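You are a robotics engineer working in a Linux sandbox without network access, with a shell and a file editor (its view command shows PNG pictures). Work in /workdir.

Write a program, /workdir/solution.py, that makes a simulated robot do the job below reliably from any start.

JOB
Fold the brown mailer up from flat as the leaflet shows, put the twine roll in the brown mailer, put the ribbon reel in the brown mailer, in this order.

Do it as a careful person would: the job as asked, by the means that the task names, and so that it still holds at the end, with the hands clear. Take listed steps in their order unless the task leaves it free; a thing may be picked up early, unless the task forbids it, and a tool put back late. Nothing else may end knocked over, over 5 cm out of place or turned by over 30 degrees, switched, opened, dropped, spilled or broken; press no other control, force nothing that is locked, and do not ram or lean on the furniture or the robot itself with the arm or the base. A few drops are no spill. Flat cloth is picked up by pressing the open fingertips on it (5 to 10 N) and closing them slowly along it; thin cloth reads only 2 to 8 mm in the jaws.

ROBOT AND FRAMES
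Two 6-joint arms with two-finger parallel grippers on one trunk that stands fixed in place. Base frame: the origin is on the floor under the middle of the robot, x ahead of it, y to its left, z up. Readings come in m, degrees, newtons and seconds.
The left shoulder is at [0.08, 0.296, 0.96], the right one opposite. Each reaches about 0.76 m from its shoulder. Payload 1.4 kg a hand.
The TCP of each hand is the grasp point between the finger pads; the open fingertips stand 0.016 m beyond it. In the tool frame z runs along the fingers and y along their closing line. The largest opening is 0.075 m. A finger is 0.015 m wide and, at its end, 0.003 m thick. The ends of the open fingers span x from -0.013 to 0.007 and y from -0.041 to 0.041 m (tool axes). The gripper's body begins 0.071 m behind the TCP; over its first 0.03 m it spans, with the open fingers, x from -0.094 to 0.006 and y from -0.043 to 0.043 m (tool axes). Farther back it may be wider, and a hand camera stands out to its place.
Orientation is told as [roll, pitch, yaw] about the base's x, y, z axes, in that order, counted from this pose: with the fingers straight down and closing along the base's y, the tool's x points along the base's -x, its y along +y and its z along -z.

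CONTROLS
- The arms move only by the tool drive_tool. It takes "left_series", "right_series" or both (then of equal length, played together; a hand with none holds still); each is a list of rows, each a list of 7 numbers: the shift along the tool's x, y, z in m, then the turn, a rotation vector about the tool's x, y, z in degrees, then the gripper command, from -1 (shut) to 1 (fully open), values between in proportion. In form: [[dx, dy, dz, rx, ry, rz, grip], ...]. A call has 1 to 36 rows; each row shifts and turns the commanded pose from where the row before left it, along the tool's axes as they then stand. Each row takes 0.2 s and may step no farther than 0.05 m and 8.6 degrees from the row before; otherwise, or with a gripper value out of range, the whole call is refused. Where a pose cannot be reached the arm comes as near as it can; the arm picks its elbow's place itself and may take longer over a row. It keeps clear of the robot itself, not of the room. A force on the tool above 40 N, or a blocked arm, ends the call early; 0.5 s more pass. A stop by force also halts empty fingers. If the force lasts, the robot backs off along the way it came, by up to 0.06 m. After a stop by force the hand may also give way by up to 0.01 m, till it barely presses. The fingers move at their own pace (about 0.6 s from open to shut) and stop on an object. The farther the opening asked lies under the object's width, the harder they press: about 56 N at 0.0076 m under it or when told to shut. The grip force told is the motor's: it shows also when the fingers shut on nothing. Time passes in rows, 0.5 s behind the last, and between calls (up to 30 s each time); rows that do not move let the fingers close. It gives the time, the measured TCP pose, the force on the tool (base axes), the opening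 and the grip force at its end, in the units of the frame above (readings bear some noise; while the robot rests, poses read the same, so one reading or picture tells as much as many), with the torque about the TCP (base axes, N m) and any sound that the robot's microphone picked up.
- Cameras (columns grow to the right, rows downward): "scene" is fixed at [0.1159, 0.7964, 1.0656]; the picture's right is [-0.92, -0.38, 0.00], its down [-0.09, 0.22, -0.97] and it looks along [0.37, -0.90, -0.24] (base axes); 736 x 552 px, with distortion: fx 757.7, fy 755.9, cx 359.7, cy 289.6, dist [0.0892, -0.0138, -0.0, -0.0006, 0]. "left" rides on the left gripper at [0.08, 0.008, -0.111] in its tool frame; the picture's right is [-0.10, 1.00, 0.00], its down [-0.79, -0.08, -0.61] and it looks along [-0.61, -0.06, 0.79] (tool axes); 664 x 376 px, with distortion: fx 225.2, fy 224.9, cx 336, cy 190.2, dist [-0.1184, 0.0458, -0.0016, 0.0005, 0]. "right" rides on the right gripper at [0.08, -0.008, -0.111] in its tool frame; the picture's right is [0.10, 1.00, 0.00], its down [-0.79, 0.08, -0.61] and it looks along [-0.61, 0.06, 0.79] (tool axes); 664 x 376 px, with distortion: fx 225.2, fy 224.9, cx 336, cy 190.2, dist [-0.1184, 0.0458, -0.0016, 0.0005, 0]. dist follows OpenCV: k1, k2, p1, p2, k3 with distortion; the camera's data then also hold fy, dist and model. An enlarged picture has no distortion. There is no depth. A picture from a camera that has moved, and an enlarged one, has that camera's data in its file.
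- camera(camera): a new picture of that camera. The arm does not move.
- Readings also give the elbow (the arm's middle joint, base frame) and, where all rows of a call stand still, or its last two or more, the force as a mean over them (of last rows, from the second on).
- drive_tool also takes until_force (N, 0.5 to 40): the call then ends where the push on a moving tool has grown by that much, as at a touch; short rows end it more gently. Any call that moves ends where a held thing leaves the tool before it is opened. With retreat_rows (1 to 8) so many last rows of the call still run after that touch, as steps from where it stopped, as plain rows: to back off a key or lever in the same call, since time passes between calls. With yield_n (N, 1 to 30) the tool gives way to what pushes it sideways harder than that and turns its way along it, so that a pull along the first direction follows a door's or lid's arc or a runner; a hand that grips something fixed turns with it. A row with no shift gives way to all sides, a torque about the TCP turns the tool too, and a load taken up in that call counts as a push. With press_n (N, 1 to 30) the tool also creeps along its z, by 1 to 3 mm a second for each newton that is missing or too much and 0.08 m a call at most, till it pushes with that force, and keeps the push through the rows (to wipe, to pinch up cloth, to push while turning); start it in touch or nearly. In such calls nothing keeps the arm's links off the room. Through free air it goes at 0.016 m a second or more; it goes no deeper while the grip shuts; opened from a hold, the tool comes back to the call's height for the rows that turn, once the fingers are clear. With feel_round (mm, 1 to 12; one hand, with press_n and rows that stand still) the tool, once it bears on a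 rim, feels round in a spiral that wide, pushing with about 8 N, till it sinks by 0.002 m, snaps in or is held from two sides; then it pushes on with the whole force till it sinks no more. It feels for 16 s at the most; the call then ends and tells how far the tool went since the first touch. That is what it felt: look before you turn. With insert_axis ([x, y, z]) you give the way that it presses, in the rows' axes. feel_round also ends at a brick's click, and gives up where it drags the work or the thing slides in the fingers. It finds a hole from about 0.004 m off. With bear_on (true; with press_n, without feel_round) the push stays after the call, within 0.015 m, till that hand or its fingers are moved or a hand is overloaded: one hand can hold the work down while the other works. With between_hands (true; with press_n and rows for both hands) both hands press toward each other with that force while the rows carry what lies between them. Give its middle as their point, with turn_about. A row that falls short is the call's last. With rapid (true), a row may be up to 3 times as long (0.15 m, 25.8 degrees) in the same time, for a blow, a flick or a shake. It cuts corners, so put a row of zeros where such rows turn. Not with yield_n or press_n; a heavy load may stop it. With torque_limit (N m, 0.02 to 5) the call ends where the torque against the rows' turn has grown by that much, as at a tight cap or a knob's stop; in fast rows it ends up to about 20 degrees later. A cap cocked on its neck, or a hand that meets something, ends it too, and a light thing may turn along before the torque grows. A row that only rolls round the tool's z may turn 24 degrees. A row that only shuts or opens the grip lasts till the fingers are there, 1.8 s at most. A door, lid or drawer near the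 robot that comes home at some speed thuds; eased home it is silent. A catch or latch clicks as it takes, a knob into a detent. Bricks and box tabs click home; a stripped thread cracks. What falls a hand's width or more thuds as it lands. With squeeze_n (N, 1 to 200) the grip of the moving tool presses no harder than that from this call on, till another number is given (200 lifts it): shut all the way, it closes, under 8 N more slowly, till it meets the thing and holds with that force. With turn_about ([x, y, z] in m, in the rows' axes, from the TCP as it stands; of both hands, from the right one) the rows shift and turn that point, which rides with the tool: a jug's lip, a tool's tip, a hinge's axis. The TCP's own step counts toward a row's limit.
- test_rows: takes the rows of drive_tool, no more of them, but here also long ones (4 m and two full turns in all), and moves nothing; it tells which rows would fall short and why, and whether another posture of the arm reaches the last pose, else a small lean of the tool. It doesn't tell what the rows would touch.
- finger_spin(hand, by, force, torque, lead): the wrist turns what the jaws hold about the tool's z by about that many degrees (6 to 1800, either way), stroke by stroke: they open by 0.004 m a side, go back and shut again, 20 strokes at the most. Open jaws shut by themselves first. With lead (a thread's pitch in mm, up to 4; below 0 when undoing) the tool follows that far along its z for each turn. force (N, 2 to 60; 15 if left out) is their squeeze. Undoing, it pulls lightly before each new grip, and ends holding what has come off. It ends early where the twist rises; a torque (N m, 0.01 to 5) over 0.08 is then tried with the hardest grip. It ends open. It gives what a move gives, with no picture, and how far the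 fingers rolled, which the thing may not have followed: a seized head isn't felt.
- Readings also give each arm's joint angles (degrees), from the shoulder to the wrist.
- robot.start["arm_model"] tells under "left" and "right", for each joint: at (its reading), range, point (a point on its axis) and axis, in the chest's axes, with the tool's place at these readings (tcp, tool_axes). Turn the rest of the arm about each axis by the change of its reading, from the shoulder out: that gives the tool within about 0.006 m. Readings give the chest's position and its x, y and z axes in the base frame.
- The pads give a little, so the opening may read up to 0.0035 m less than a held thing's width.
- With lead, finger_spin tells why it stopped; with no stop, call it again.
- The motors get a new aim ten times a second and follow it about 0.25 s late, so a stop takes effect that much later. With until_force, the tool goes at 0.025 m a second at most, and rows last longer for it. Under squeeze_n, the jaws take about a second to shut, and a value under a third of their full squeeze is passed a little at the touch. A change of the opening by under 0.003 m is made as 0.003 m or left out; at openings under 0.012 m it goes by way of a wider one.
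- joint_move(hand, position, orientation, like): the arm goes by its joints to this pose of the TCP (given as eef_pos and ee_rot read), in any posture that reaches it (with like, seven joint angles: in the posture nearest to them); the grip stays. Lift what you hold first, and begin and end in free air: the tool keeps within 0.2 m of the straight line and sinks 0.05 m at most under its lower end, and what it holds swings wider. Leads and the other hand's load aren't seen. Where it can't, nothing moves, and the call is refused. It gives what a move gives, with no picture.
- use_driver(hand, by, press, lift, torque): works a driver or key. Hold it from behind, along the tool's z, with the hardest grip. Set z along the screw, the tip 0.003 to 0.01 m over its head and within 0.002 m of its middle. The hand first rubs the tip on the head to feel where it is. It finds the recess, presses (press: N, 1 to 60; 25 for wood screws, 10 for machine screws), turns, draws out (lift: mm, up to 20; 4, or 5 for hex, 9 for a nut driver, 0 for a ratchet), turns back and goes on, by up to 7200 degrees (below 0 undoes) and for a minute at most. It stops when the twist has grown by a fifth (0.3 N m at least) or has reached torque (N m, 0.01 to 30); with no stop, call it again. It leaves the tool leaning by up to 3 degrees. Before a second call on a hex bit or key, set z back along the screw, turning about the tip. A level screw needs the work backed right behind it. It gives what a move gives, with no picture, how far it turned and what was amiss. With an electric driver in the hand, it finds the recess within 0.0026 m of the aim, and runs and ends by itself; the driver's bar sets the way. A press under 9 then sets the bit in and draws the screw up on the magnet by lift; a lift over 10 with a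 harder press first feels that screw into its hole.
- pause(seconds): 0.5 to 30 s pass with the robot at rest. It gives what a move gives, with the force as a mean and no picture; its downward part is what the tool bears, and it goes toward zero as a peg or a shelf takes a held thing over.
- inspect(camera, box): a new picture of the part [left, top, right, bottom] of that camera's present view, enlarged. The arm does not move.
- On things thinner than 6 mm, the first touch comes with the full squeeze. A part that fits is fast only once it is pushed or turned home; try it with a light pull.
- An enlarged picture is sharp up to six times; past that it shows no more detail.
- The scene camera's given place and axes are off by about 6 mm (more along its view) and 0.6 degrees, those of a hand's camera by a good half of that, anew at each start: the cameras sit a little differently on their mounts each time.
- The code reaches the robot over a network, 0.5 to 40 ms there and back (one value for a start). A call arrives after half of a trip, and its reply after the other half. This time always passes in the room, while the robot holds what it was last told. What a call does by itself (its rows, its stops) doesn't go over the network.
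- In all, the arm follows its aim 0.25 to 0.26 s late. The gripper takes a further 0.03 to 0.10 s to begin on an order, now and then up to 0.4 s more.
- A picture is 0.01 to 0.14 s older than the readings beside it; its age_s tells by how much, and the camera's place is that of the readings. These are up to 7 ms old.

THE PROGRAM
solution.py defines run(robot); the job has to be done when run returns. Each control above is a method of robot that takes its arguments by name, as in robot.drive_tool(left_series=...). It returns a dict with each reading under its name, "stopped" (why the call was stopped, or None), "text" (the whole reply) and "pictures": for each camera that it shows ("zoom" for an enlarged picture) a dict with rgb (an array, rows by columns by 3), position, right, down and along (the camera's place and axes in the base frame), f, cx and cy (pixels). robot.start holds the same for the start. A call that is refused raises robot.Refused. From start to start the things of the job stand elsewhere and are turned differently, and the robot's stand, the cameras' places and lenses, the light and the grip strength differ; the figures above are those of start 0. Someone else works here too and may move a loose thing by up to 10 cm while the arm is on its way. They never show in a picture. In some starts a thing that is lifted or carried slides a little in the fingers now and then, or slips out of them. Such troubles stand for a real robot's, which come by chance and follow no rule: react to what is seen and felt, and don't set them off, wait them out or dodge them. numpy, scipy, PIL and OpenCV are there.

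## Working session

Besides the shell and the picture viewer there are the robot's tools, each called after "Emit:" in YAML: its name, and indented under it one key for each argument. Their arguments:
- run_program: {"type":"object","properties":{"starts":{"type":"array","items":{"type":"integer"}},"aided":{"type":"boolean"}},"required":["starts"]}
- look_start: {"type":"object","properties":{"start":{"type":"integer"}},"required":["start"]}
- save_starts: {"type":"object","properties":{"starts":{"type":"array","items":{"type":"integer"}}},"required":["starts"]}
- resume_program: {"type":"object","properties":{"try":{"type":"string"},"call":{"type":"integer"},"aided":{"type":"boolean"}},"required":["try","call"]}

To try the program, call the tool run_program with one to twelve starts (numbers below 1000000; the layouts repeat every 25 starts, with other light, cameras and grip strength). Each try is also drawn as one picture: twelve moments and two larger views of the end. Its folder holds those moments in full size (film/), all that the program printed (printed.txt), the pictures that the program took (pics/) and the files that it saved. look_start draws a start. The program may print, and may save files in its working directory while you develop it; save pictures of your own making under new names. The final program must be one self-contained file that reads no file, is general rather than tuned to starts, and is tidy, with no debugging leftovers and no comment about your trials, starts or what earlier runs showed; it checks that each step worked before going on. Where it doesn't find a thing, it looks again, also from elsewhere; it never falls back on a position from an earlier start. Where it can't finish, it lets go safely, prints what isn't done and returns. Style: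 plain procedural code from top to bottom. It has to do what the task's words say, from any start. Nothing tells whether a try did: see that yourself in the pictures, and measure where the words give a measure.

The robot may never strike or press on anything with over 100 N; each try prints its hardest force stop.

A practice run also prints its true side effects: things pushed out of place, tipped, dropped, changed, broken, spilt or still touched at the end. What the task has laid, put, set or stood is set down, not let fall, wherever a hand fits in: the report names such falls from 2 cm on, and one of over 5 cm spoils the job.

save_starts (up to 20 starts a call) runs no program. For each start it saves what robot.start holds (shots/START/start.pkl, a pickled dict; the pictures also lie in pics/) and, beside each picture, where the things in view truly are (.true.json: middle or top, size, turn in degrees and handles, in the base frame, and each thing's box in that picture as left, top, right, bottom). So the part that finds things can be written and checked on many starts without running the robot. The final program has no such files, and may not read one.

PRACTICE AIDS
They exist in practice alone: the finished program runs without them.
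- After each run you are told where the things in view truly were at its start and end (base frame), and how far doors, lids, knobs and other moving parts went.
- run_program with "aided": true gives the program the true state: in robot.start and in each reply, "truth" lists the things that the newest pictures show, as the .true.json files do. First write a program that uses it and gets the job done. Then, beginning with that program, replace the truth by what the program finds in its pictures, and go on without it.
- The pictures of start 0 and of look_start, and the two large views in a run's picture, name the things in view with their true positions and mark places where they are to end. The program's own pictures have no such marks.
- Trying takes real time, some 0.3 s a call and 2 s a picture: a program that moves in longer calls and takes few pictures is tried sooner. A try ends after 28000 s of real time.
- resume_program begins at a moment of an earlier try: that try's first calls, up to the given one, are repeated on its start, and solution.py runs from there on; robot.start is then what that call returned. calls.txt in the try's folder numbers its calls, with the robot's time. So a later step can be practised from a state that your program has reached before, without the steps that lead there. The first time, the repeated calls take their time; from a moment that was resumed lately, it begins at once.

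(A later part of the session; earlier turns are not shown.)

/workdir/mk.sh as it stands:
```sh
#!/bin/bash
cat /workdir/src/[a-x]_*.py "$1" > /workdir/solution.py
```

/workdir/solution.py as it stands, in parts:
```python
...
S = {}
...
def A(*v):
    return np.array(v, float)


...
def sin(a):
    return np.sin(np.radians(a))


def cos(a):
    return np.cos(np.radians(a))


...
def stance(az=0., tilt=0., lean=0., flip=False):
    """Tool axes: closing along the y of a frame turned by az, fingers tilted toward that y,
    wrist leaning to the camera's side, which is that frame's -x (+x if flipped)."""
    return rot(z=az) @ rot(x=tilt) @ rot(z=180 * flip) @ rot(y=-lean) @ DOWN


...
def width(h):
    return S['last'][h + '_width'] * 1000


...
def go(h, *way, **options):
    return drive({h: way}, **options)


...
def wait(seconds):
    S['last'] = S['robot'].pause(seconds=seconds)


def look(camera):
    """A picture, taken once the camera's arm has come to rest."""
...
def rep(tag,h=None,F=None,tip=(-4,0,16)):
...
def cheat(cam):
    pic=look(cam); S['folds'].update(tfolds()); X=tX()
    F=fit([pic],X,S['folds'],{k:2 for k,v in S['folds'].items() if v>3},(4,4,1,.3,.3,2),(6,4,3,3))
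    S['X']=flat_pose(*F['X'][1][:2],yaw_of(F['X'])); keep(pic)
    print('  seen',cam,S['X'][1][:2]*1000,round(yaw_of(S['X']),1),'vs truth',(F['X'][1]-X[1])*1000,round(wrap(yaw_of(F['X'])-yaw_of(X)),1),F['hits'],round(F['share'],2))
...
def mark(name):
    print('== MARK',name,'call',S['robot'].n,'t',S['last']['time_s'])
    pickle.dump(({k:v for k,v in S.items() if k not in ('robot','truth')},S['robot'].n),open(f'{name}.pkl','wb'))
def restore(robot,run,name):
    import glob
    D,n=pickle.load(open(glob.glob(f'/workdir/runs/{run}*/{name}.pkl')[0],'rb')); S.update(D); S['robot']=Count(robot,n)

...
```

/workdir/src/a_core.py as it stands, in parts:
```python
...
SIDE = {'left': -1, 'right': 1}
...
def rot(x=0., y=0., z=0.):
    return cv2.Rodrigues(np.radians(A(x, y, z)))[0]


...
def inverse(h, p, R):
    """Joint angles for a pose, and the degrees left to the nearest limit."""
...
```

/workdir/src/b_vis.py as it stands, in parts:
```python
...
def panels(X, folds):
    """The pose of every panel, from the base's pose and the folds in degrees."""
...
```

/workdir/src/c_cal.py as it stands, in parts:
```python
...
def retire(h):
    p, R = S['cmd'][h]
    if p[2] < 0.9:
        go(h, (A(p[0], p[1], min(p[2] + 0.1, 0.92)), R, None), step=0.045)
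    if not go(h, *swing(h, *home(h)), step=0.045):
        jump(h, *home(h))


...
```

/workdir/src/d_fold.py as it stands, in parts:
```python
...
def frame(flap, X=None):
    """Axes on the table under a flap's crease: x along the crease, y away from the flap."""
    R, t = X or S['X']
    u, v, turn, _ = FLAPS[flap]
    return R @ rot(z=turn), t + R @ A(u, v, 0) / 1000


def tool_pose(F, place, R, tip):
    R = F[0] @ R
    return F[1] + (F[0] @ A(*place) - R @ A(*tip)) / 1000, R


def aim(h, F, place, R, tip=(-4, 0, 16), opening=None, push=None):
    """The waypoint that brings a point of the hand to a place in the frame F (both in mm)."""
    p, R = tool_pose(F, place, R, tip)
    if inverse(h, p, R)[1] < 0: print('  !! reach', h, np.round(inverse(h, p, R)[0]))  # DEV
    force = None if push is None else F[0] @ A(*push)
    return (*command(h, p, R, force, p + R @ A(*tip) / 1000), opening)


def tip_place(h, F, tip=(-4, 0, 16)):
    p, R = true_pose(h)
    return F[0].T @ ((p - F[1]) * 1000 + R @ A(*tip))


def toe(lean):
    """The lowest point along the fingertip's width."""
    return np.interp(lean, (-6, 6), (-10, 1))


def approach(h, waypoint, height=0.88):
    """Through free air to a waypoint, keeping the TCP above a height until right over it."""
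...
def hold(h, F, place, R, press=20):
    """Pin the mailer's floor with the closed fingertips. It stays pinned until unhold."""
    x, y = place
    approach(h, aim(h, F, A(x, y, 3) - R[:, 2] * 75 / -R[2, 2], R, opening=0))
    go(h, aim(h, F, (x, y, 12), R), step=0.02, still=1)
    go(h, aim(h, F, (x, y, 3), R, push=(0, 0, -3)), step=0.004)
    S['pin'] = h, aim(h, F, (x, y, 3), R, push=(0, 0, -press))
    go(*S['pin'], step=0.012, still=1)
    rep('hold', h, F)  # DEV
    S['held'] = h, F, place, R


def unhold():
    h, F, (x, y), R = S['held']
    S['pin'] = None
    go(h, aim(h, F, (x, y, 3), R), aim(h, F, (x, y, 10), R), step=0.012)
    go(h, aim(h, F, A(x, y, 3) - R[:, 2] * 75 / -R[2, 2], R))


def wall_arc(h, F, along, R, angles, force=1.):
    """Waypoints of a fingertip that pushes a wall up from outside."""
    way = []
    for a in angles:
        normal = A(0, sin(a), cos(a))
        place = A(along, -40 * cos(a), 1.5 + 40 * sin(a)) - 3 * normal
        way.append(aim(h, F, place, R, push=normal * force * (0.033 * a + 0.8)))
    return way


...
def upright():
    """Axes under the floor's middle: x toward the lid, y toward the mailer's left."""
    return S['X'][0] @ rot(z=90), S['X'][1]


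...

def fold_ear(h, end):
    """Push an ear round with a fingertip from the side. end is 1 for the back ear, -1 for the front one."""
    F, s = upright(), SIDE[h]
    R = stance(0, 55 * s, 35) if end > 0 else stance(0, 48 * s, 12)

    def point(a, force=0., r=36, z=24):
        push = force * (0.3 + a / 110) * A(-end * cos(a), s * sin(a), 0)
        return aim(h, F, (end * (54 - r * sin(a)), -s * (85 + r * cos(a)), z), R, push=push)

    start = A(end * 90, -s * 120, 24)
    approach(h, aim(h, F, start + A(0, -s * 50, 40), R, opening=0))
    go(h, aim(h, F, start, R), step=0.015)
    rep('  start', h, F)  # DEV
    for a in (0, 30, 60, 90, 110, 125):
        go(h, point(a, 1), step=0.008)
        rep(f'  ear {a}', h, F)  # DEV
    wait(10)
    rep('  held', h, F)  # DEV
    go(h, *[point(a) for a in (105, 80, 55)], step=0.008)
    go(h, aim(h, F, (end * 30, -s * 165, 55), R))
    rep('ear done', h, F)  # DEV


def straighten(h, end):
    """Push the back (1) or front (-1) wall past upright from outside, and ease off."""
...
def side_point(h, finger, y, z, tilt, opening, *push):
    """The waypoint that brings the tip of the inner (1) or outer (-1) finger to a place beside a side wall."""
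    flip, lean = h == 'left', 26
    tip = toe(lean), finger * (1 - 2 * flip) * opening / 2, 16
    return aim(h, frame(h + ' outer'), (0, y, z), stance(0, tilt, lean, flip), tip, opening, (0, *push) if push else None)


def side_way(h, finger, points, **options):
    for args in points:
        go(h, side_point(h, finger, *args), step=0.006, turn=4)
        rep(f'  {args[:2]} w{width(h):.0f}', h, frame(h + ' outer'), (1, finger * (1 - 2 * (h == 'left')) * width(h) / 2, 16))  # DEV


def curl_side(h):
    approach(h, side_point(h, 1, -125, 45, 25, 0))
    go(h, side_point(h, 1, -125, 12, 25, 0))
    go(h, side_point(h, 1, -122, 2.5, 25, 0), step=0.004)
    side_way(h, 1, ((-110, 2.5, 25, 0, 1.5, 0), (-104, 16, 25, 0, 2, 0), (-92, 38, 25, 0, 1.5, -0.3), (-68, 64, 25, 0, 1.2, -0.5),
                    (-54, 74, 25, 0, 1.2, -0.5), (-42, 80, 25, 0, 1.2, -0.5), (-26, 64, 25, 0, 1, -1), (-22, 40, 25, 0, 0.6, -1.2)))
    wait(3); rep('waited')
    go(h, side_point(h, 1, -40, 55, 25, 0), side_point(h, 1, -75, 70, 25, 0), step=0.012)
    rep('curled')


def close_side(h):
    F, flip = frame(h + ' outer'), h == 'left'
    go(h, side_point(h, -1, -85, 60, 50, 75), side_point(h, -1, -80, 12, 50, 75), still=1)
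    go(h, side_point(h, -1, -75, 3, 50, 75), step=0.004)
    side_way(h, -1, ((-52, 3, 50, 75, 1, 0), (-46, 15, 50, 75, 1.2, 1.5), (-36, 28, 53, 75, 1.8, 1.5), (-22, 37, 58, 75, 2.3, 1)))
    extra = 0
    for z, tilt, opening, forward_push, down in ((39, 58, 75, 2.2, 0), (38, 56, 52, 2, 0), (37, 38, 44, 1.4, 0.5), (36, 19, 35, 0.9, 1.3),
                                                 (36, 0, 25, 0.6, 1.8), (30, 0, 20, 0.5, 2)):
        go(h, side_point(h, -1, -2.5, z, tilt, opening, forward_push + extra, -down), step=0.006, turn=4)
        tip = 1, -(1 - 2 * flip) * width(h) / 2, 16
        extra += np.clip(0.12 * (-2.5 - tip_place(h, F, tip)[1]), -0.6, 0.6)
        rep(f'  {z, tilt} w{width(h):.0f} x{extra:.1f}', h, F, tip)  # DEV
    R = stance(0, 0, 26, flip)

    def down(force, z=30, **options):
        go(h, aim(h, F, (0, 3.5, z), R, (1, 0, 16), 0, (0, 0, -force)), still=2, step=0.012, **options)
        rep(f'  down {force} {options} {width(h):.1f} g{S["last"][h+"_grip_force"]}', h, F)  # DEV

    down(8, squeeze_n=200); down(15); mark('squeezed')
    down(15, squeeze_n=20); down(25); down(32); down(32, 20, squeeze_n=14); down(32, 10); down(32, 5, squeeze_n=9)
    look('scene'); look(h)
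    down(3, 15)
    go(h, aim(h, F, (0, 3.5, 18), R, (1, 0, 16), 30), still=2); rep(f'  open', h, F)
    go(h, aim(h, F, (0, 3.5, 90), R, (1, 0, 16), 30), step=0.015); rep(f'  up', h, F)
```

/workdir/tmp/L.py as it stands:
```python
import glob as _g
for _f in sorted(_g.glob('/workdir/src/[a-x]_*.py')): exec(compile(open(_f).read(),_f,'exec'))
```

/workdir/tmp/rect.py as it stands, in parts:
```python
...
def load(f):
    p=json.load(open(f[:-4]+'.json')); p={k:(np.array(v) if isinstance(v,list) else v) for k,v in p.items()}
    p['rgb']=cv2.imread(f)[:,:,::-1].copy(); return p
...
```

```bash
cd /workdir && cat runs/048_start9/printed.txt | cut -c1-220 | tail -60; cat runs/047_start9/printed.txt | grep -v '^ *$' | cut -c1-200 | tail -70
```

```text
  (-104, 16) w0 | rt2 ri21 |   r:[0,-108,14] f[0,-3,-2]
  (-92, 38) w0 | ro4 rt8 ri33 |   r:[1,-97,35] f[1,-3,0]
  (-68, 64) w0 | ro15 rt14 ri45 |   r:[2,-72,61] f[1,-2,-1]
  (-54, 74) w0 | ro22 ri50 |   r:[2,-59,70] f[0,-2,0]
  (-42, 80) w0 | ro31 ri53 |   r:[3,-46,78] f[-6,-2,0]
  (-26, 64) w0 | ro26 ri85 |   r:[2,-29,66] f[0,-4,-1]
  (-22, 40) w0 | ro10 rt11 ri119 |   r:[2,-25,43] f[0,-1,2]
waited |  |  
curled | rt2 ri67 |  
== MARK curled call 342 t 578.1
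  (-52, 3) w75 |  |   r:[-2,-50,5] f[0,-1,0]
  (-46, 15) w75 | ro22 |   r:[-1,-45,15] f[-2,-1,-4]
  (-36, 28) w75 | ro35 |   r:[0,-37,27] f[-4,-1,0]
  (-22, 37) w75 | rbe79 ro58 |   r:[1,-23,39] f[2,-2,0]
  (39, 58) w75 x0.1 | B75 rfe88 rbe88 ro84 |   r:[0,-3,41] f[-1,-4,4]
  (38, 56) w58 x0.1 | ro86 |   r:[-2,-2,37] f[-4,-1,4]
  (37, 38) w43 x-0.2 | rfe90 rbe90 ro90 rt3 ri85 |   r:[-3,0,37] f[1,0,-1]
  (36, 19) w34 x-0.5 | ro88 rt7 ri111 |   r:[-2,0,37] f[-1,-1,2]
  (36, 0) w24 x-0.9 | ro90 rt9 ri130 |   r:[-1,1,39] f[-4,-3,4]
  (30, 0) w21 x-1.2 | rt14 |   r:[0,0,38] f[0,0,7]
  down 8 {'squeeze_n': 200} 13.6 g39.8 | rt34 ri125 |   r:[4,7,39] f[-1,1,13]
  down 15 {} 12.5 g34.0 | rt38 |   r:[2,8,37] f[0,2,18]
== MARK squeezed call 356 t 598.9
  down 15 {'squeeze_n': 20} 12.7 g22.9 | ri124 |   r:[2,8,37] f[-1,1,17]
  down 25 {} 11.8 g17.6 | B77 rt43 |   r:[-4,7,32] f[-1,0,26]
  down 32 {} 11.3 g14.5 | rt52 |   r:[-8,7,13] f[4,4,20]
CUT stopped in row 3 (right hand): the force on the tool passed its limit  []
time_s: 604.4
left_eef_pos: [0.4214, 0.0664, 0.7633]
left_ee_rot: [7.5, -33.7, -89.1]
left_ft_force: [0.5, -0.3, -0.3]
left_mean force: [-1.03, 0.97, 21.91]
left_torque: [-0.12, -0.12, -0.03]
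left_width: 0.0
left_grip_force: 35.9
left_joint angles: [27.9, 36.3, 0.0, 113.2, 5.8, 65.2, -53.4]
left_elbow: [0.216, 0.218, 1.173]
right_eef_pos: [0.4239, -0.06, 0.7763]
right_ee_rot: [3.5, -30.4, 5.3]
right_ft_force: [0.0, 0.0, 1.5]
right_mean force: [3.4, 2.38, 24.37]
right_torque: [-0.04, -0.16, -0.02]
right_width: 0.0099
right_grip_force: 14.4
right_joint angles: [35.3, 34.6, 0.0, 111.8, 5.1, 101.5, 26.1]
right_elbow: [0.1992, -0.2018, 1.1769]
right joints allow a turn about the tool's z of: [90.0, -150.0]
chest position: [-0.0001, 0.0001, 0.9601]
chest axes: [[1.0, 0.0, 0.0], [0.0, 1.0, 0.0], [0.0, 0.0, 1.0]]
stops so far: 1, the hardest at 40 N
stopped in row 3 (right hand): the force on the tool passed its limit at 40 N (the readings are from after the stop); the commanded pose is now the measured one
  down 32 {'squeeze_n': 14} 9.9 g14.3 | B78 rt56 ri122 | M[-7,2,-1] y-1 t0  r:[-1,10,11] f[0,-1,1]
  down 32 {} 9.2 g10.5 | rt59 ri120 |   r:[-14,9,-6] f[1,2,24]
  down 32 {'squeeze_n': 9} 9.2 g10.2 | B80 |   r:[-15,9,-7] f[0,2,26]
  down 3 {} 9.2 g11.1 |  |   r:[-3,7,6] f[-2,-1,0]
  open | rt53 ri118 |   r:[-6,3,8] f[0,1,-2]
  up | rfe83 rbe77 ro52 rt34 ri74 |   r:[-10,3,77] f[1,0,-4]
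  seen right [422.24  -3.2 ] -90.3 vs truth [ 0.52 -3.32 -0.72] -0.5 207 1.03
  seen scene [421.76   0.29] -89.9 vs truth [0.04 0.17 0.07] -0.2 247 1.01
== MARK side call 373 t 619.7
  upright | B93 | M[-5,0,-1] y-2 t0  r:[59,-74,32] f[5,-2,0]
straight | B78 |   r:[90,-166,70] f[-3,2,-1]
  upright | F93 | M[-5,1,-1] y-1 t0  r:[-61,-74,36] f[-6,-4,3]
straight | F82 lid-3 |   r:[-92,-164,68] f[-4,3,1]
== MARK straight call 327 t 555.2
  (-110, 2.5) w0 |  |   r:[-1,-110,4] f[-4,-2,3]
  (-104, 16) w0 | rt2 ri22 |   r:[0,-108,13] f[-1,-1,-5]
  (-92, 38) w0 | ro4 rt8 ri33 |   r:[0,-96,36] f[0,-2,-2]
  (-68, 64) w0 | ro15 rt14 ri44 |   r:[1,-72,61] f[3,-3,-3]
  (-54, 74) w0 | ro23 ri49 |   r:[2,-59,70] f[2,-3,-1]
  (-42, 80) w0 | ro30 ri53 |   r:[2,-47,77] f[2,-2,-1]
  (-26, 64) w0 | ro26 ri85 |   r:[2,-29,66] f[1,-2,4]
  (-22, 40) w0 | ro12 rt11 ri118 |   r:[1,-25,43] f[-2,-2,3]
waited |  |  
curled | rt1 ri67 |  
== MARK curled call 342 t 577.4
  press 49.8 | ro-0 |   r:[-19,-43,-2] f[0,1,19]
  near 35.4 |  |   r:[-20,-44,-2] f[3,2,20]
  squeeze 12.7 | rt5 ri83 |   r:[-20,-47,-2] f[0,0,20]
  tilt 8 11.1 | rt11 ri90 |   r:[-18,-43,-1] f[1,-2,20]
  tilt 17 10.4 | ri101 |   r:[-17,-42,0] f[-2,-3,21]
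  tilt 25 4.9 | rt8 ri110 |   r:[-16,-47,0] f[-1,-5,20]
top cracked | ro5 rt1 ri67 |  
== MARK top call 352 t 596.0
  (-52, 3) w75 | ro9 |   r:[-2,-52,4] f[0,-2,3]
  (-46, 15) w75 | ro21 |   r:[-1,-46,15] f[0,-1,-4]
  (-36, 28) w75 | ro34 |   r:[0,-38,27] f[3,-3,-3]
  (-22, 37) w75 | B77 rbe79 ro58 |   r:[1,-23,39] f[0,-3,0]
  (39, 58) w75 x0.1 | B75 rfe88 rbe88 ro85 |   r:[1,-3,41] f[2,-3,0]
  (39, 58) w75 x0.1 |  |   r:[1,-3,41] f[0,-3,1]
  (39, 58) w75 x0.2 |  |   r:[1,-3,41] f[0,-3,1]
  (38, 56) w57 x0.0 | ro88 |   r:[-2,-1,38] f[-3,-1,-2]
  (37, 38) w42 x-0.4 | rfe90 rbe90 ro90 rt4 ri87 |   r:[-2,1,36] f[1,0,0]
  (36, 19) w33 x-0.7 | rt7 ri110 |   r:[-2,0,37] f[0,-1,3]
  (36, 0) w25 x-1.1 | rt9 ri130 |   r:[-1,1,39] f[3,2,1]
  (30, 0) w21 x-1.3 | rt14 |   r:[0,-1,38] f[0,2,6]
  (27, 0) w20 x-1.5 | rt19 ri128 |   r:[0,-1,37] f[-1,1,8]
  squeezed 18.8 | rt23 ri126 |   r:[5,9,39] f[-3,0,7]
== MARK squeezed call 371 t 618.5
  down 16.2 | rt25 |   r:[2,9,33] f[-2,0,20]
  harder 12.6 | rt43 ri124 |   r:[1,8,31] f[-3,0,16]
  down 8.8 | B77 rt54 ri123 | M[-5,2,-1] y-1 t0  r:[-6,6,20] f[0,1,27]
  eased 8.8 |  |   r:[5,5,32] f[-2,-1,7]
  open | ro89 rt38 ri110 |   r:[7,9,34] f[0,-1,2]
  up | rfe83 rbe77 ro52 rt28 ri74 |   r:[2,3,88] f[0,0,-1]
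  seen right [421.48  -4.79] -90.0 vs truth [-0.18 -2.91 -0.63] -0.2 192 0.98
  seen scene [421.72  -1.88] -89.7 vs truth [ 0.07 -0.    0.03] 0.1 236 1.01
== MARK side call 380 t 630.5
```

```bash
cd /workdir && python3 - <<'E'
import re
s=open('src/d_fold.py').read()
i=s.index('def curl_side'); j=s.index('def close_side')
new='''def roll_top(h, cover=6):
    """Slide the jaws over the inner wall as far as the wall's narrow top, and bend the crease behind that."""
    F, flip, lean = frame(h + ' outer'), h == 'left', 26
    go(h, side_point(h, -1, -125, 12, 52, 36), still=1)
    go(h, side_point(h, -1, -120, 2.5, 52, 36), step=0.004)
    side_way(h, -1, ((-101, 2.5, 52, 36), (-96, 24, 52, 36, 0, 0.7), (-76, 32, 50, 30, 0.6, 0.6)))

    def point(outer, tilt, opening, extra=0., force=0.):
        crease = A(0, -53.1 * cos(outer), 1.5 + 53.1 * sin(outer))
        place = crease + (6.9 - cover + extra) * A(0, -sin(tilt), cos(tilt)) - 1.5 * A(0, cos(tilt), sin(tilt))
        tip = toe(lean), -(1 - 2 * flip) * max(opening, 3) / 2, 16
        return aim(h, F, place, stance(0, tilt, lean, flip), tip, opening, force * A(0, sin(outer), cos(outer)))

    def radial():
        p = tip_place(h, F, (toe(lean), -(1 - 2 * flip) * (width(h) / 2 - 1.5), 16))
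        return np.hypot(p[1], p[2] - 1.5)

    extra = 0
    for opening in (24, 14, 14):
        go(h, point(32, 50, opening, extra, 1), step=0.006, still=1)
        print('radial', round(radial(), 1), round(extra, 1))  # DEV
        rep(f'  deep w{width(h):.1f}', h, F, (1, -width(h) / 2, 16))  # DEV
        extra += np.clip(0.8 * (60 - cover - radial()), -4, 4)
    go(h, point(32, 50, 0, extra, 1), squeeze_n=30, still=2)
    rep(f'  clamped w{width(h):.1f} r{radial():.1f}', h, F, (1, 0, 16))  # DEV
    for outer, tilt in ((27, 35), (22, 20), (17, 5), (12, -8), (10, -18)):
        go(h, point(outer, tilt, 0, extra, -1), step=0.006, turn=4)
        rep(f'  roll {outer, tilt} w{width(h):.1f}', h, F, (1, 0, 16))  # DEV
    wait(3); rep('  waited')
    go(h, point(12, 5, 0, extra, -0.3), turn=6)
    go(h, aim(h, F, (0, -55, 25), stance(0, 10, lean, flip), (1, 0, 16), 30), step=0.008, still=1)
    go(h, aim(h, F, (0, -68, 80), stance(0, 10, lean, flip), (1, 0, 16), 30), step=0.02)
    rep('rolled', h, F)  # DEV


'''
s=s[:i]+new+s[j:]
i=s.index("    down(8, squeeze_n=200)"); j=s.index("    look('scene'); look(h)\n")
s=s[:i]+"    down(3, squeeze_n=12); down(8); mark('squeezed')\n    down(15, squeeze_n=20); down(22)\n"+s[j:]
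s=s.replace("    down(3, 15)\n","    down(0)\n").replace("(0, 3.5, 18), R","(0, 3.5, 30), R")
open('src/d_fold.py','w').write(s)
E
cat > tmp/e7.py <<'E'

def run(robot):
    restore(robot,'044','ajar'); h='right'; S['loud']=0
    straighten(h,1); straighten(h,-1); mark('straight')
    approach(h, side_point(h, -1, -130, 50, 52, 36), 0.83); cheat(h)
    roll_top(h); mark('curled');
    close_side(h); cheat(h); cheat('scene'); mark('side')
E
./mk.sh tmp/e7.py; python3 -c "import ast;ast.parse(open('/workdir/solution.py').read())"
```

```text
(no output)
```

Emit:
resume_program:
  try: "044_start9"
  call: 314
  aided: true

```text
start 9: the program ran to its end; ended at 620 s after 64 calls; force stops 0; side effects: box is still touched; picture: runs/049_start9/film.png
truly, at the start (base frame, m): brown mailer middle [0.409, 0.026, 0.741], turned -8.0 degrees; twine roll middle [0.496, 0.342, 0.759], turned -33.0 degrees; brown mailer inside top [0.409, 0.03, 0.743], turned -8.0 degrees; ribbon reel middle [0.649, -0.199, 0.75], turned -120.0 degrees; brown mailer left back ear middle [0.313, 0.117, 0.741], turned to 0.0 degrees (shut 90.0, open 0.0); brown mailer left lid wing middle [0.335, 0.193, 0.741], turned to 0.0 degrees (shut 90.0, open 0.0); brown mailer left outer wall middle [0.295, 0.042, 0.741], turned to -0.0 degrees (shut 90.0, open 0.0); brown mailer left wall top middle [0.265, 0.047, 0.741], turned to -0.0 degrees (shut 90.0, open 0.0); brown mailer left inner wall middle [0.237, 0.051, 0.741], turned to -0.0 degrees (shut 90.0, open 0.0); brown mailer back wall middle [0.42, 0.104, 0.741], turned to -0.0 degrees (shut 90.0, open 0.0); brown mailer lid middle [0.43, 0.179, 0.741], turned to -0.0 degrees (shut 90.0, open 0.0); brown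 mailer left front ear middle [0.292, -0.034, 0.741], turned to -0.0 degrees (shut 90.0, open 0.0); brown mailer tuck flap middle [0.441, 0.251, 0.741], turned to -0.0 degrees (shut 90.0, open 0.0); brown mailer front wall middle [0.398, -0.051, 0.741], turned to 0.0 degrees (shut 90.0, open 0.0); brown mailer right lid wing middle [0.526, 0.167, 0.741], turned to 0.0 degrees (shut 90.0, open 0.0); brown mailer right back ear middle [0.526, 0.087, 0.741], turned to 0.0 degrees (shut 90.0, open 0.0)
truly, at the end (base frame, m): brown mailer middle [0.43, 0.005, 0.741], turned -88.0 degrees; twine roll middle [0.345, 0.403, 0.759], turned -33.0 degrees; brown mailer inside top [0.434, 0.005, 0.743], turned -88.0 degrees; ribbon reel middle [0.649, -0.199, 0.75], turned -120.0 degrees; brown mailer right inner wall middle [0.433, -0.09, 0.796], turned to 66.2 degrees (shut 90.0, open 0.0); brown mailer left outer wall middle [0.426, 0.12, 0.742], turned to 0.2 degrees (shut 90.0, open 0.0); brown mailer right wall top middle [0.434, -0.115, 0.787], turned to 48.9 degrees (shut 90.0, open 0.0); brown mailer left front ear middle [0.37, 0.11, 0.766], turned to -1.0 degrees (shut 90.0, open 0.0); brown mailer right front ear middle [0.399, -0.084, 0.77], turned to 82.7 degrees (shut 90.0, open 0.0); brown mailer left back ear middle [0.483, 0.114, 0.766], turned to -0.5 degrees (shut 90.0, open 0.0); brown mailer right outer wall middle [0.433, -0.1, 0.763], turned to 52.0 degrees (shut 90.0, open 0.0); brown mailer front wall middle [0.374, 0.003, 0.767], turned to 80.5 degrees (shut 90.0, open 0.0); brown mailer left wall top middle [0.425, 0.15, 0.742], turned to -0.1 degrees (shut 90.0, open 0.0); brown mailer right back ear middle [0.468, -0.084, 0.771], turned to 77.4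 degrees (shut 90.0, open 0.0); brown mailer right lid wing middle [0.508, -0.089, 0.842], turned to 0.4 degrees (shut 90.0, open 0.0); brown mailer back wall middle [0.487, 0.007, 0.768], turned to 78.2 degrees (shut 90.0, open 0.0)
truly, parts that move: brown mailer left back ear turns from 90 (shut) to 0 (open) degrees: 0 at the start, -0.5 to 0 on the way, -0.5 at the end; brown mailer left lid wing turns from 90 (shut) to 0 (open) degrees: 0 at the start, 0 to 0.5 on the way, 0.5 at the end; brown mailer left outer wall turns from 90 (shut) to 0 (open) degrees: -0 at the start, -0 to 0.2 on the way, 0.2 at the end; brown mailer left wall top turns from 90 (shut) to 0 (open) degrees: -0 at the start, -0.1 to -0 on the way, -0.1 at the end; brown mailer left inner wall turns from 90 (shut) to 0 (open) degrees: -0 at the start, -0.1 to -0 on the way, -0.1 at the end; brown mailer back wall turns from 90 (shut) to 0 (open) degrees: -0 at the start, -0 to 92.8 on the way, 78.2 at the end; brown mailer lid turns from 90 (shut) to 0 (open) degrees: -0 at the start, -3.4 to -0 on the way, -2.7 at the end; brown mailer left front ear turns from 90 (shut) to 0 (open) degrees: -0 at the start, -1.1 to -0 on the way, -1 at the end
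  upright | B93 | M[-5,1,-1] y-1 t0  r:[60,-75,31] f[5,-2,-1]
straight | B78 | M[-5,0,-1] y-1 t0  r:[90,-166,71] f[2,0,-2]
  upright | F93 | M[-5,1,-1] y-1 t0  r:[-60,-74,36] f[-6,-3,3]
straight | F82 lid-3 |   r:[-92,-164,68] f[-2,1,-3]
== MARK straight call 327 t 555.3
  seen right [417.49  -5.86] -89.7 vs truth [-3.17 -4.01 -2.01] 0.1 178 0.76
  (-101, 2.5) w36 |  | M[-4,3,-1] y-0 t0  r:[1,-102,4] f[0,0,1]
  (-96, 24) w36 | ro6 rt2 ri20 |   r:[0,-97,23] f[1,0,-3]
  (-76, 32) w30 | ro10 rt5 ri25 |   r:[0,-79,30] f[1,-2,0]
radial 62.1 0
  deep w24.6 | ro24 ri20 |   r:[5,-57,28] f[-1,-4,1]
radial 57.7 -4.0
  deep w13.2 | ro25 rt3 ri18 |   r:[5,-53,26] f[-1,-1,-4]
radial 53.1 -7.0
  deep w13.2 |  |   r:[4,-49,23] f[-1,-2,0]
  clamped w2.5 r51.2 | ro30 rt8 ri3 |   r:[3,-44,27] f[-1,-1,1]
  roll (27, 35) w2.7 | ro26 rt25 |   r:[4,-46,24] f[0,0,-1]
  roll (22, 20) w2.7 | ro18 rt49 |   r:[4,-49,18] f[5,-2,0]
  roll (17, 5) w2.7 | ro16 rt66 |   r:[4,-50,17] f[3,0,1]
  roll (12, -8) w2.5 | ro9 rt84 |   r:[3,-51,12] f[1,-1,4]
  roll (10, -18) w2.5 | rt92 ri5 |   r:[3,-50,12] f[-3,-3,6]
  waited |  |  
rolled | rt52 ri14 |   r:[3,-70,79] f[0,0,-2]
== MARK curled call 350 t 585.9
  (-52, 3) w75 |  |   r:[-2,-49,6] f[-3,-2,3]
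  (-46, 15) w75 | ro21 |   r:[-1,-44,15] f[0,-1,-4]
  (-36, 28) w75 | ro34 |   r:[0,-37,26] f[1,0,-7]
  (-22, 37) w75 | B77 rbe79 ro57 |   r:[0,-24,37] f[1,-3,3]
  (39, 58) w75 x-0.0 | B75 rfe89 rbe88 ro86 |   r:[0,-2,40] f[1,-4,-4]
  (38, 56) w52 x-0.1 | ro89 rt50 |   r:[-1,-2,40] f[-2,-1,-4]
  (37, 38) w46 x-0.2 | rt62 ri23 | M[-4,4,-1] y-0 t0  r:[-2,-2,36] f[5,-2,-2]
  (36, 19) w33 x-0.3 | rbe94 rt68 ri46 |   r:[-1,-1,38] f[-4,-3,1]
  (36, 0) w25 x-0.6 | rt63 ri73 |   r:[0,0,42] f[-4,-3,4]
  (30, 0) w20 x-0.9 | rfe90 ro90 rt60 ri87 |   r:[0,0,40] f[-3,-2,9]
  down 3 {'squeeze_n': 12} 16.9 g8.1 | rbe92 rt56 ri98 |   r:[6,7,42] f[-2,-1,8]
  down 8 {} 15.3 g8.5 | rbe91 rt55 ri104 |   r:[4,7,40] f[-2,0,12]
== MARK squeezed call 364 t 605.2
  down 15 {'squeeze_n': 20} 13.2 g15.9 | B77 ri110 |   r:[3,7,37] f[-1,1,17]
  down 22 {} 11.1 g17.5 | rt57 ri114 |   r:[-1,6,33] f[-1,-1,22]
  down 0 {} 8.5 g20.0 | B79 rt59 ri120 |   r:[6,3,37] f[1,0,2]
  open | rbe89 ro88 ri95 |   r:[6,4,37] f[0,1,2]
  up | rfe83 rbe77 ro52 rt49 ri66 |   r:[2,3,88] f[-4,-3,-2]
  seen right [421.71  -4.87] -89.8 vs truth [ 0.05 -3.   -0.69] 0.0 224 0.98
  seen scene [421.89  -1.83] -89.6 vs truth [ 0.24  0.05 -0.1 ] 0.2 241 1.01
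== MARK side call 378 t 619.8
```

```bash
cd /workdir && ls runs | tail -35 | tr '\n' ' '; echo; grep -v '^ *$' runs/037_start9/printed.txt | cut -c1-160 | sed -n 1,200p | grep -n -i -E 'arc|over|held|back|plough|hold' | head -50; grep -l -E ' F1[3-7][0-9]| B1[3-7][0-9]' runs/*/printed.txt
```

```text
021_start22 022_start22 023_start17 023_start22 024_start22 025_start22 026_start22 027_start2 027_start24 027_start9 028_start11 028_start17 028_start9 029_start9 030_start9 031_start9 032_start3 032_start9 033_start9 034_start9 035_start9 036_start9 037_start9 038_start9 039_start9 040_start9 041_start9 042_start9 043_start9 044_start9 045_start9 046_start9 047_start9 048_start9 049_start9 
11:hold | F45 | M[2,1,-1] y-1 t0  l:[-23,71,-1] f[0,1,20]
12:  arc 45.2 | F51 | M[2,1,-1] y-1 t0  r:[-23,-27,30] f[0,0,-3]
13:  arc 65.2 | F66 | M[2,1,-1] y-1 t0  r:[-23,-18,37] f[0,-1,-6]
14:  arc 85.2 | F81 | M[2,1,-1] y-1 t0  r:[-23,-7,39] f[1,-3,-1]
15:  arc 105.2 | F98 | M[2,1,-1] y-1 t0  r:[-22,5,39] f[-4,-6,2]
16:  arc 125.2 | F118 | M[2,1,-1] y-1 t0  r:[-24,17,32] f[-2,-5,4]
17:over | F136 lfe-2 rfe-2 | M[2,1,-1] y-1 t0  r:[-24,26,25] f[-3,-6,6]
18:held | F137 lfe-5 rfe-5 | M[2,1,-1] y-1 t0  r:[-24,27,24] f[-1,-6,6]
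19:back | F82 | M[2,1,-1] y-1 t0  r:[-23,-59,57] f[1,1,-1]
32:hold | F78 tuck24 | M[1,-3,-1] y0 t0  r:[5,60,-3] f[2,1,19]
33:  plough -188,4 | F78 tuck24 | M[1,-3,-1] y0 t0  l:[2,-188,1] f[-2,-2,0]
34:  plough -172,22 | F78 B2 lid2 tuck28 | M[1,-3,-1] y0 t0  l:[0,-176,18] f[-5,-6,-3]
35:  plough -150,65 | F78 B11 lid9 tuck31 | M[1,-3,-1] y0 t0  l:[-1,-157,58] f[-5,-4,-3]
36:  plough -110,120 | F78 B32 lid13 tuck31 | M[1,-3,-1] y0 t0  l:[-1,-116,113] f[1,-3,0]
37:  plough -60,100 | F78 B20 lid62 tuck25 | M[1,-3,-1] y0 t0  l:[-2,-61,114] f[0,-3,5]
38:  plough -25,55 | F78 B40 lid60 tuck25 | M[1,-3,-1] y0 t0  l:[-5,-35,55] f[1,-4,4]
39:  arc 70 | F78 B63 lid34 tuck25 | M[1,-3,-1] y0 t0  l:[-5,-20,46] f[7,-4,5]
40:  arc 90 | F78 B87 lid34 tuck25 | M[1,-3,-1] y0 t0  l:[-6,0,52] f[-2,-4,4]
41:  arc 110 | F78 B100 lid27 tuck29 | M[1,-3,-1] y0 t0  l:[-5,13,52] f[-1,-6,4]
42:  arc 130 | F78 B113 lid4 tuck45 | M[1,-3,-1] y0 t0  l:[-5,24,48] f[0,-5,7]
43:over | F78 B134 lid-25 tuck48 | M[1,-3,-1] y0 t0  l:[-4,36,34] f[2,-3,6]
44:held | F77 B134 lid-26 tuck47 | M[1,-3,-1] y0 t0  l:[-4,36,34] f[-1,-2,6]
45:back | F77 B78 tuck24 | M[1,-3,-1] y0 t0  l:[2,-60,55] f[2,1,-2]
47:== MARK back call 223 t 370.9
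runs/025_start22/printed.txt
runs/026_start22/printed.txt
runs/036_start9/printed.txt
runs/037_start9/printed.txt
```

```bash
cd /workdir && for r in 025_start22 026_start22 036_start9; do echo "## $r"; grep -n -B3 -A4 -E ' F1[3-7][0-9]| B1[3-7][0-9]' runs/$r/printed.txt | cut -c1-170 | head -45; done; grep -l -E '1[45][0-9]' runs/01[0-9]*/printed.txt runs/02[0-4]*/printed.txt | head -20; grep -h -o -E 'front wall turns[^;]*;' runs/*/*.txt 2>/dev/null | sort | uniq | head
```

```text
## 025_start22
3-90 | F100 B3 | M[0,-4,3] y1 t3  r:[26,-48,45] f[0,-4,0]
4-130 | F127 | M[0,-4,0] y1 t0  r:[26,-33,32] f[-1,-6,4]
5-free | F67 | M[0,-4,1] y1 t0  r:[27,-75,33] f[-2,-4,1]
6:155 | F139 lfe-4 rfe-4 | M[0,-4,0] y1 t0  r:[26,-29,24] f[1,-10,12]
7-free | F74 | M[0,-4,1] y1 t0  r:[24,-69,36] f[0,0,0]
8:175 | F143 lfe-9 rfe-9 | M[0,-4,0] y1 t0  r:[25,-24,23] f[1,-16,22]
9:175 12N | F147 lfe-20 rfe-20 | M[0,-4,0] y1 t0  r:[24,-24,20] f[2,-10,27]
10-free | F81 lfe-8 rfe-8 | M[0,-4,1] y1 t0  r:[24,-67,37] f[0,2,-1]
11-back -50 | F81 lfe-8 rfe-8 | M[0,-4,1] y1 t0  r:[25,-50,35] f[0,3,1]
12-  free | F81 lfe-8 rfe-8 | M[0,-4,1] y1 t0  r:[27,-23,42] f[-1,-2,1]
13-back -60 | F77 lfe-8 rfe-8 | M[0,-4,1] y1 t0  r:[23,-59,34] f[0,3,0]
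## 026_start22
1-start | F61 |  
2-Lpress | F61 | M[0,-4,1] y1 t0  l:[-33,46,0] f[2,1,15]
3:over | F137 lfe-4 rfe-4 | M[0,-4,0] y1 t0  r:[25,-29,27] f[0,-6,7]
4-   free | F70 | M[0,-4,1] y1 t0  r:[27,-74,34] f[0,2,0]
5:over | F138 lfe-6 rfe-6 | M[0,-4,0] y1 t0  r:[26,-29,25] f[0,-6,8]
6-   free | F73 | M[0,-4,1] y1 t0  r:[25,-74,35] f[0,6,-3]
7:over | F138 lfe-6 rfe-6 | M[0,-4,0] y1 t0  r:[25,-27,28] f[0,-6,6]
8-   free | F76 | M[0,-4,1] y1 t0  r:[25,-74,34] f[0,2,0]
9:over | F137 lfe-5 rfe-5 | M[0,-4,0] y1 t0  r:[27,-28,27] f[2,-6,6]
10-   free | F77 | M[0,-4,1] y1 t0  r:[27,-73,34] f[-1,2,0]
11:over | F137 lfe-5 rfe-5 | M[0,-4,0] y1 t0  r:[28,-28,27] f[1,-6,6]
12:held 1 | F138 lfe-6 rfe-6 | M[1,-3,0] y1 t0 
13-   free | F82 | M[1,-3,1] y1 t0  r:[27,-74,34] f[0,1,-1]
14:over | F138 lfe-6 rfe-6 | M[1,-3,0] y1 t0  r:[28,-25,28] f[1,-8,7]
15:held 1 | F138 lfe-8 rfe-8 | M[0,-3,0] y2 t0 
16-   free | F82 | M[0,-3,1] y2 t0  r:[26,-74,33] f[0,1,0]
17:over | F138 lfe-6 rfe-6 | M[1,-2,0] y2 t0  r:[28,-25,27] f[1,-6,6]
18:held 4 | F138 lfe-7 rfe-7 | M[1,-1,0] y2 t0 
19-   free | F82 | M[1,-1,1] y2 t0  r:[26,-74,35] f[0,2,-1]
20-wait | F82 | M[1,-1,1] y2 t0 
21-wait | F82 | M[1,-1,1] y2 t0 
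22-wait | F82 | M[1,-1,1] y2 t0 
## 036_start9
64-around | F67 | M[-2,3,0] y0 t0  l:[-31,-14,25] f[-9,7,2]
65-scooped 2.2 | F89 | M[-4,0,-1] y0 t0  l:[-32,-2,25] f[3,-3,2]
66-pinched 2.2 | F89 | M[-4,0,-1] y0 t0  l:[-32,-2,25] f[1,-1,1]
67:over 136 w2.2 | F134 | M[0,6,-1] y0 t0  l:[-31,21,17] f[0,0,2]
68-  !! reach left [40. 71. 25. 84. 90. 39.]
69-let go | F73 | M[1,6,0] y0 t0 
70-   held 0
71-  seen left [451.63  33.8 ] -1.1 vs truth [ 1.77 -2.46  0.17] -0.3 169 0.98
--
73-around | F73 | M[-2,2,0] y0 t0  l:[-32,-12,27] f[1,-1,1]
74-scooped 2.2 | F89 | M[-3,1,0] y0 t0  l:[-34,1,22] f[3,-3,2]
75-pinched 2.1 | F89 | M[-3,2,0] y0 t0  l:[-33,1,22] f[0,-1,0]
76:over 136 w2.1 | F134 | M[1,9,-1] y0 t0  l:[-32,22,15] f[1,0,3]
77-  !! reach left [40. 71. 25. 84. 90. 39.]
78-let go | F80 | M[2,5,0] y0 t0 
79-   held 30
80-  seen left [455.94  36.06] -1.3 vs truth [ 1.98 -3.07  0.18] -0.5 169 0.98
81-around | F80 | M[-2,3,0] y1 t0  l:[-31,-8,30] f[0,-1,0]
82-scooped 2.4 | F89 | M[-3,0,0] y1 t0  l:[-32,-1,26] f[3,-3,2]
83-pinched 2.2 | F89 | M[-3,0,0] y1 t0  l:[-32,-1,25] f[2,-2,1]
84:over 136 w2.2 | F134 | M[1,6,-1] y-0 t0  l:[-32,22,18] f[0,-1,2]
85-  !! reach left [39. 74. 20. 87. 90. 38.]
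86-let go | F80 | M[1,6,0] y1 t0 
87-   held 30
88-  seen left [459.19  38.88] -1.3 vs truth [ 2.14 -3.16  0.28] -0.5 155 0.96
runs/010_start10/printed.txt
runs/012_start10/printed.txt
runs/014_start10/printed.txt
runs/015_start10/printed.txt
runs/018_start22/printed.txt
runs/022_start22/printed.txt
runs/023_start17/printed.txt
runs/023_start22/printed.txt
```

```bash
cd /workdir
python3 - <<'E'
s=open('src/d_fold.py').read()
i=s.index('def fold_ear')
new='''def hold_ears(h, press=20):
    """Press both ears of one end down on the floor, which pins the mailer and keeps both long walls upright."""
    F, s, lean = upright(), SIDE[h], 10

    def point(share, lift=0., force=0.):
        folds = dict(S['folds'])
        for wall in ('front', 'back'):
            folds[wall] += share * (93 - folds[wall])
            folds[f'{h} {wall} ear'] += share * (110 - folds[f'{h} {wall} ear'])
        T = panels((rot(z=-90), np.zeros(3)), folds)
        front, back = [T[f'{h} {wall} ear'][0] @ A(s * 120, end * 93, 1.5) + T[f'{h} {wall} ear'][1] * 1000
                       for wall, end in (('front', -1), ('back', 1))]
        d = back - front
        R = stance(90 * s + np.degrees(np.arctan2(d[1], d[0])), -s * np.degrees(np.arctan2(d[2], d[0])), lean)
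        return aim(h, F, (front + back) / 2 + A(0, 0, lift), R, (-4.5, 0, 16), np.linalg.norm(d) - 6, (0, 0, -force))

    approach(h, point(0, 45))
    go(h, point(0, 8), step=0.015, still=1)
    go(h, point(0, 0, 1), step=0.004, still=1)
    rep('  on ears', h, F)  # DEV
    for share in (0.33, 0.66, 1):
        go(h, point(share, 0, 1 + 2 * share), step=0.004)
        rep(f'  ears {share} w{width(h):.0f}', h, F)  # DEV
    S['pin'] = h, point(1, 0, press)
    go(*S['pin'], step=0.012, still=1)
    rep('hold ears', h, F)  # DEV
    S['off'] = point(1, 0, 2), point(0.3, 4), point(0, 50)


'''
s=s[:i]+new+s[i:]
s=s.replace("""    S['held'] = h, F, place, R
""","""    S['off'] = aim(h, F, (x, y, 3), R), aim(h, F, (x, y, 10), R), aim(h, F, A(x, y, 3) - R[:, 2] * 75 / -R[2, 2], R)
""")
i=s.index('def unhold'); j=s.index('def wall_arc')
s=s[:i]+'''def unhold():
    h, S['pin'] = S['pin'][0], None
    go(h, *S['off'][:2], step=0.012)
    go(h, S['off'][2])


'''+s[j:]
s=s.replace("flip, lean = h == 'left', 26\n    tip = toe(lean), finger * (1 - 2 * flip) * opening / 2, 16\n    return aim(h, frame(h + ' outer'), (0, y, z)","flip, lean = h == 'left', 28\n    tip = toe(lean), finger * (1 - 2 * flip) * opening / 2, 16\n    return aim(h, frame(h + ' outer'), (-8 * SIDE[h], y, z)")
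i=s.index("    extra = 0\n    for z, tilt")
s=s[:i]+'''    extra = np.zeros(2)
    for z, tilt, opening, forward_push, down in ((39, 58, 75, 2.2, 0), (38, 56, 52, 2, 0), (37, 38, 44, 1.4, 0.5), (36, 19, 35, 0.9, 1.3),
                                                 (34, 0, 27, 0.6, 2), (24, 0, 26, 0.6, 4), (14, 0, 25, 0.6, 5), (14, 0, 18, 0.6, 4)):
        go(h, side_point(h, -1, -2, z, tilt, opening, forward_push + extra[0], extra[1] - down), step=0.006, turn=4)
        tip = 1, -(1 - 2 * flip) * width(h) / 2, 16
        extra += np.clip(0.12 * (A(-2, z) - tip_place(h, F, tip)[1:]), -0.6, 0.6)
        rep(f'  {z, tilt} w{width(h):.0f} x{extra}', h, F, tip)  # DEV
    R = stance(0, 0, 28, flip)

    def down(force, z=14, **options):
        go(h, aim(h, F, (-8 * SIDE[h], 3.5, z), R, (1, 0, 16), 0, (0, 0, -force)), still=2, step=0.012, **options)
        rep(f'  down {force} {options} {width(h):.1f} g{S["last"][h+"_grip_force"]}', h, F)  # DEV

    down(4, squeeze_n=12); mark('squeezed')
    down(10, squeeze_n=20); down(18)
    look('scene'); look(h)
    down(0)
    go(h, aim(h, F, (-8 * SIDE[h], 3.5, 16), R, (1, 0, 16), 30), still=2); rep(f'  open', h, F)
    go(h, aim(h, F, (-8 * SIDE[h], 3.5, 90), R, (1, 0, 16), 30), step=0.015); rep(f'  up', h, F)
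'''
open('src/d_fold.py','w').write(s)
E
cat > tmp/e7.py <<'E'

def run(robot):
    restore(robot,'044','ajar'); h='right'; S['loud']=0
    hh,F,(x,y),R=S['held']; S['off']=aim(hh, F, (x, y, 3), R), aim(hh, F, (x, y, 10), R), aim(hh, F, A(x, y, 3) - R[:, 2] * 75 / -R[2, 2], R)
    straighten(h,1); straighten(h,-1)
    unhold(); retire('left'); 
    hold('right', upright(), (-5,-50), stance(90,-8,32))
    approach('left', side_point('left', -1, -130, 70, 52, 0), 0.85); cheat('left')
    fold_ear('left',1); fold_ear('left',-1); cheat('left'); unhold(); retire('right'); mark('ears4')
    hold_ears('left'); look('scene'); look('left')
    approach(h, side_point(h, -1, -130, 50, 52, 36), 0.83); cheat(h)
    roll_top(h); mark('curled');
    close_side(h); cheat(h); cheat('scene'); mark('side')
E
./mk.sh tmp/e7.py; python3 - <<'E'
exec(open('/workdir/tmp/L.py').read())
import pickle,glob
D,n=pickle.load(open(glob.glob('/workdir/runs/044*/ajar.pkl')[0],'rb')); S.update(D); print(S.keys()); print(S['pin'])
F=upright(); 
for az,tilt in ((-90,0),(-90,5)):
    R=stance(az,tilt,10); print(R[:,1], inverse('left',*tool_pose(F,(0,90,45),R,(-4,0,16))))
print(frame('right outer')[0], frame('left outer')[0])
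E
```

```text
dict_keys(['last', 'arm', 'cmd', 'grip', 'offset', 'mount', 'cast', 'X', 'folds', 'gauge', 'unsure', 'n', 'held', 'loud', 'pin', 'shown', 'ms'])
('left', (array([0.34, 0.12, 0.7 ]), array([[-0.16,  0.98, -0.1 ],
       [ 0.93,  0.12, -0.34],
       [-0.32, -0.15, -0.94]]), None))
[1. 0. 0.] (array([ 32.07,  40.56,  90.46,  43.54,  81.61, -56.79]), np.float64(44.46035855739132))
[1.   0.   0.09] (array([ 33.3 ,  37.03,  97.  ,  36.25,  84.5 , -55.93]), np.float64(51.75044690775792))
[[ 1.   -0.01  0.  ]
 [ 0.01  1.    0.  ]
 [ 0.    0.    1.  ]] [[-1.    0.01  0.  ]
 [-0.01 -1.    0.  ]
 [ 0.    0.    1.  ]]
```

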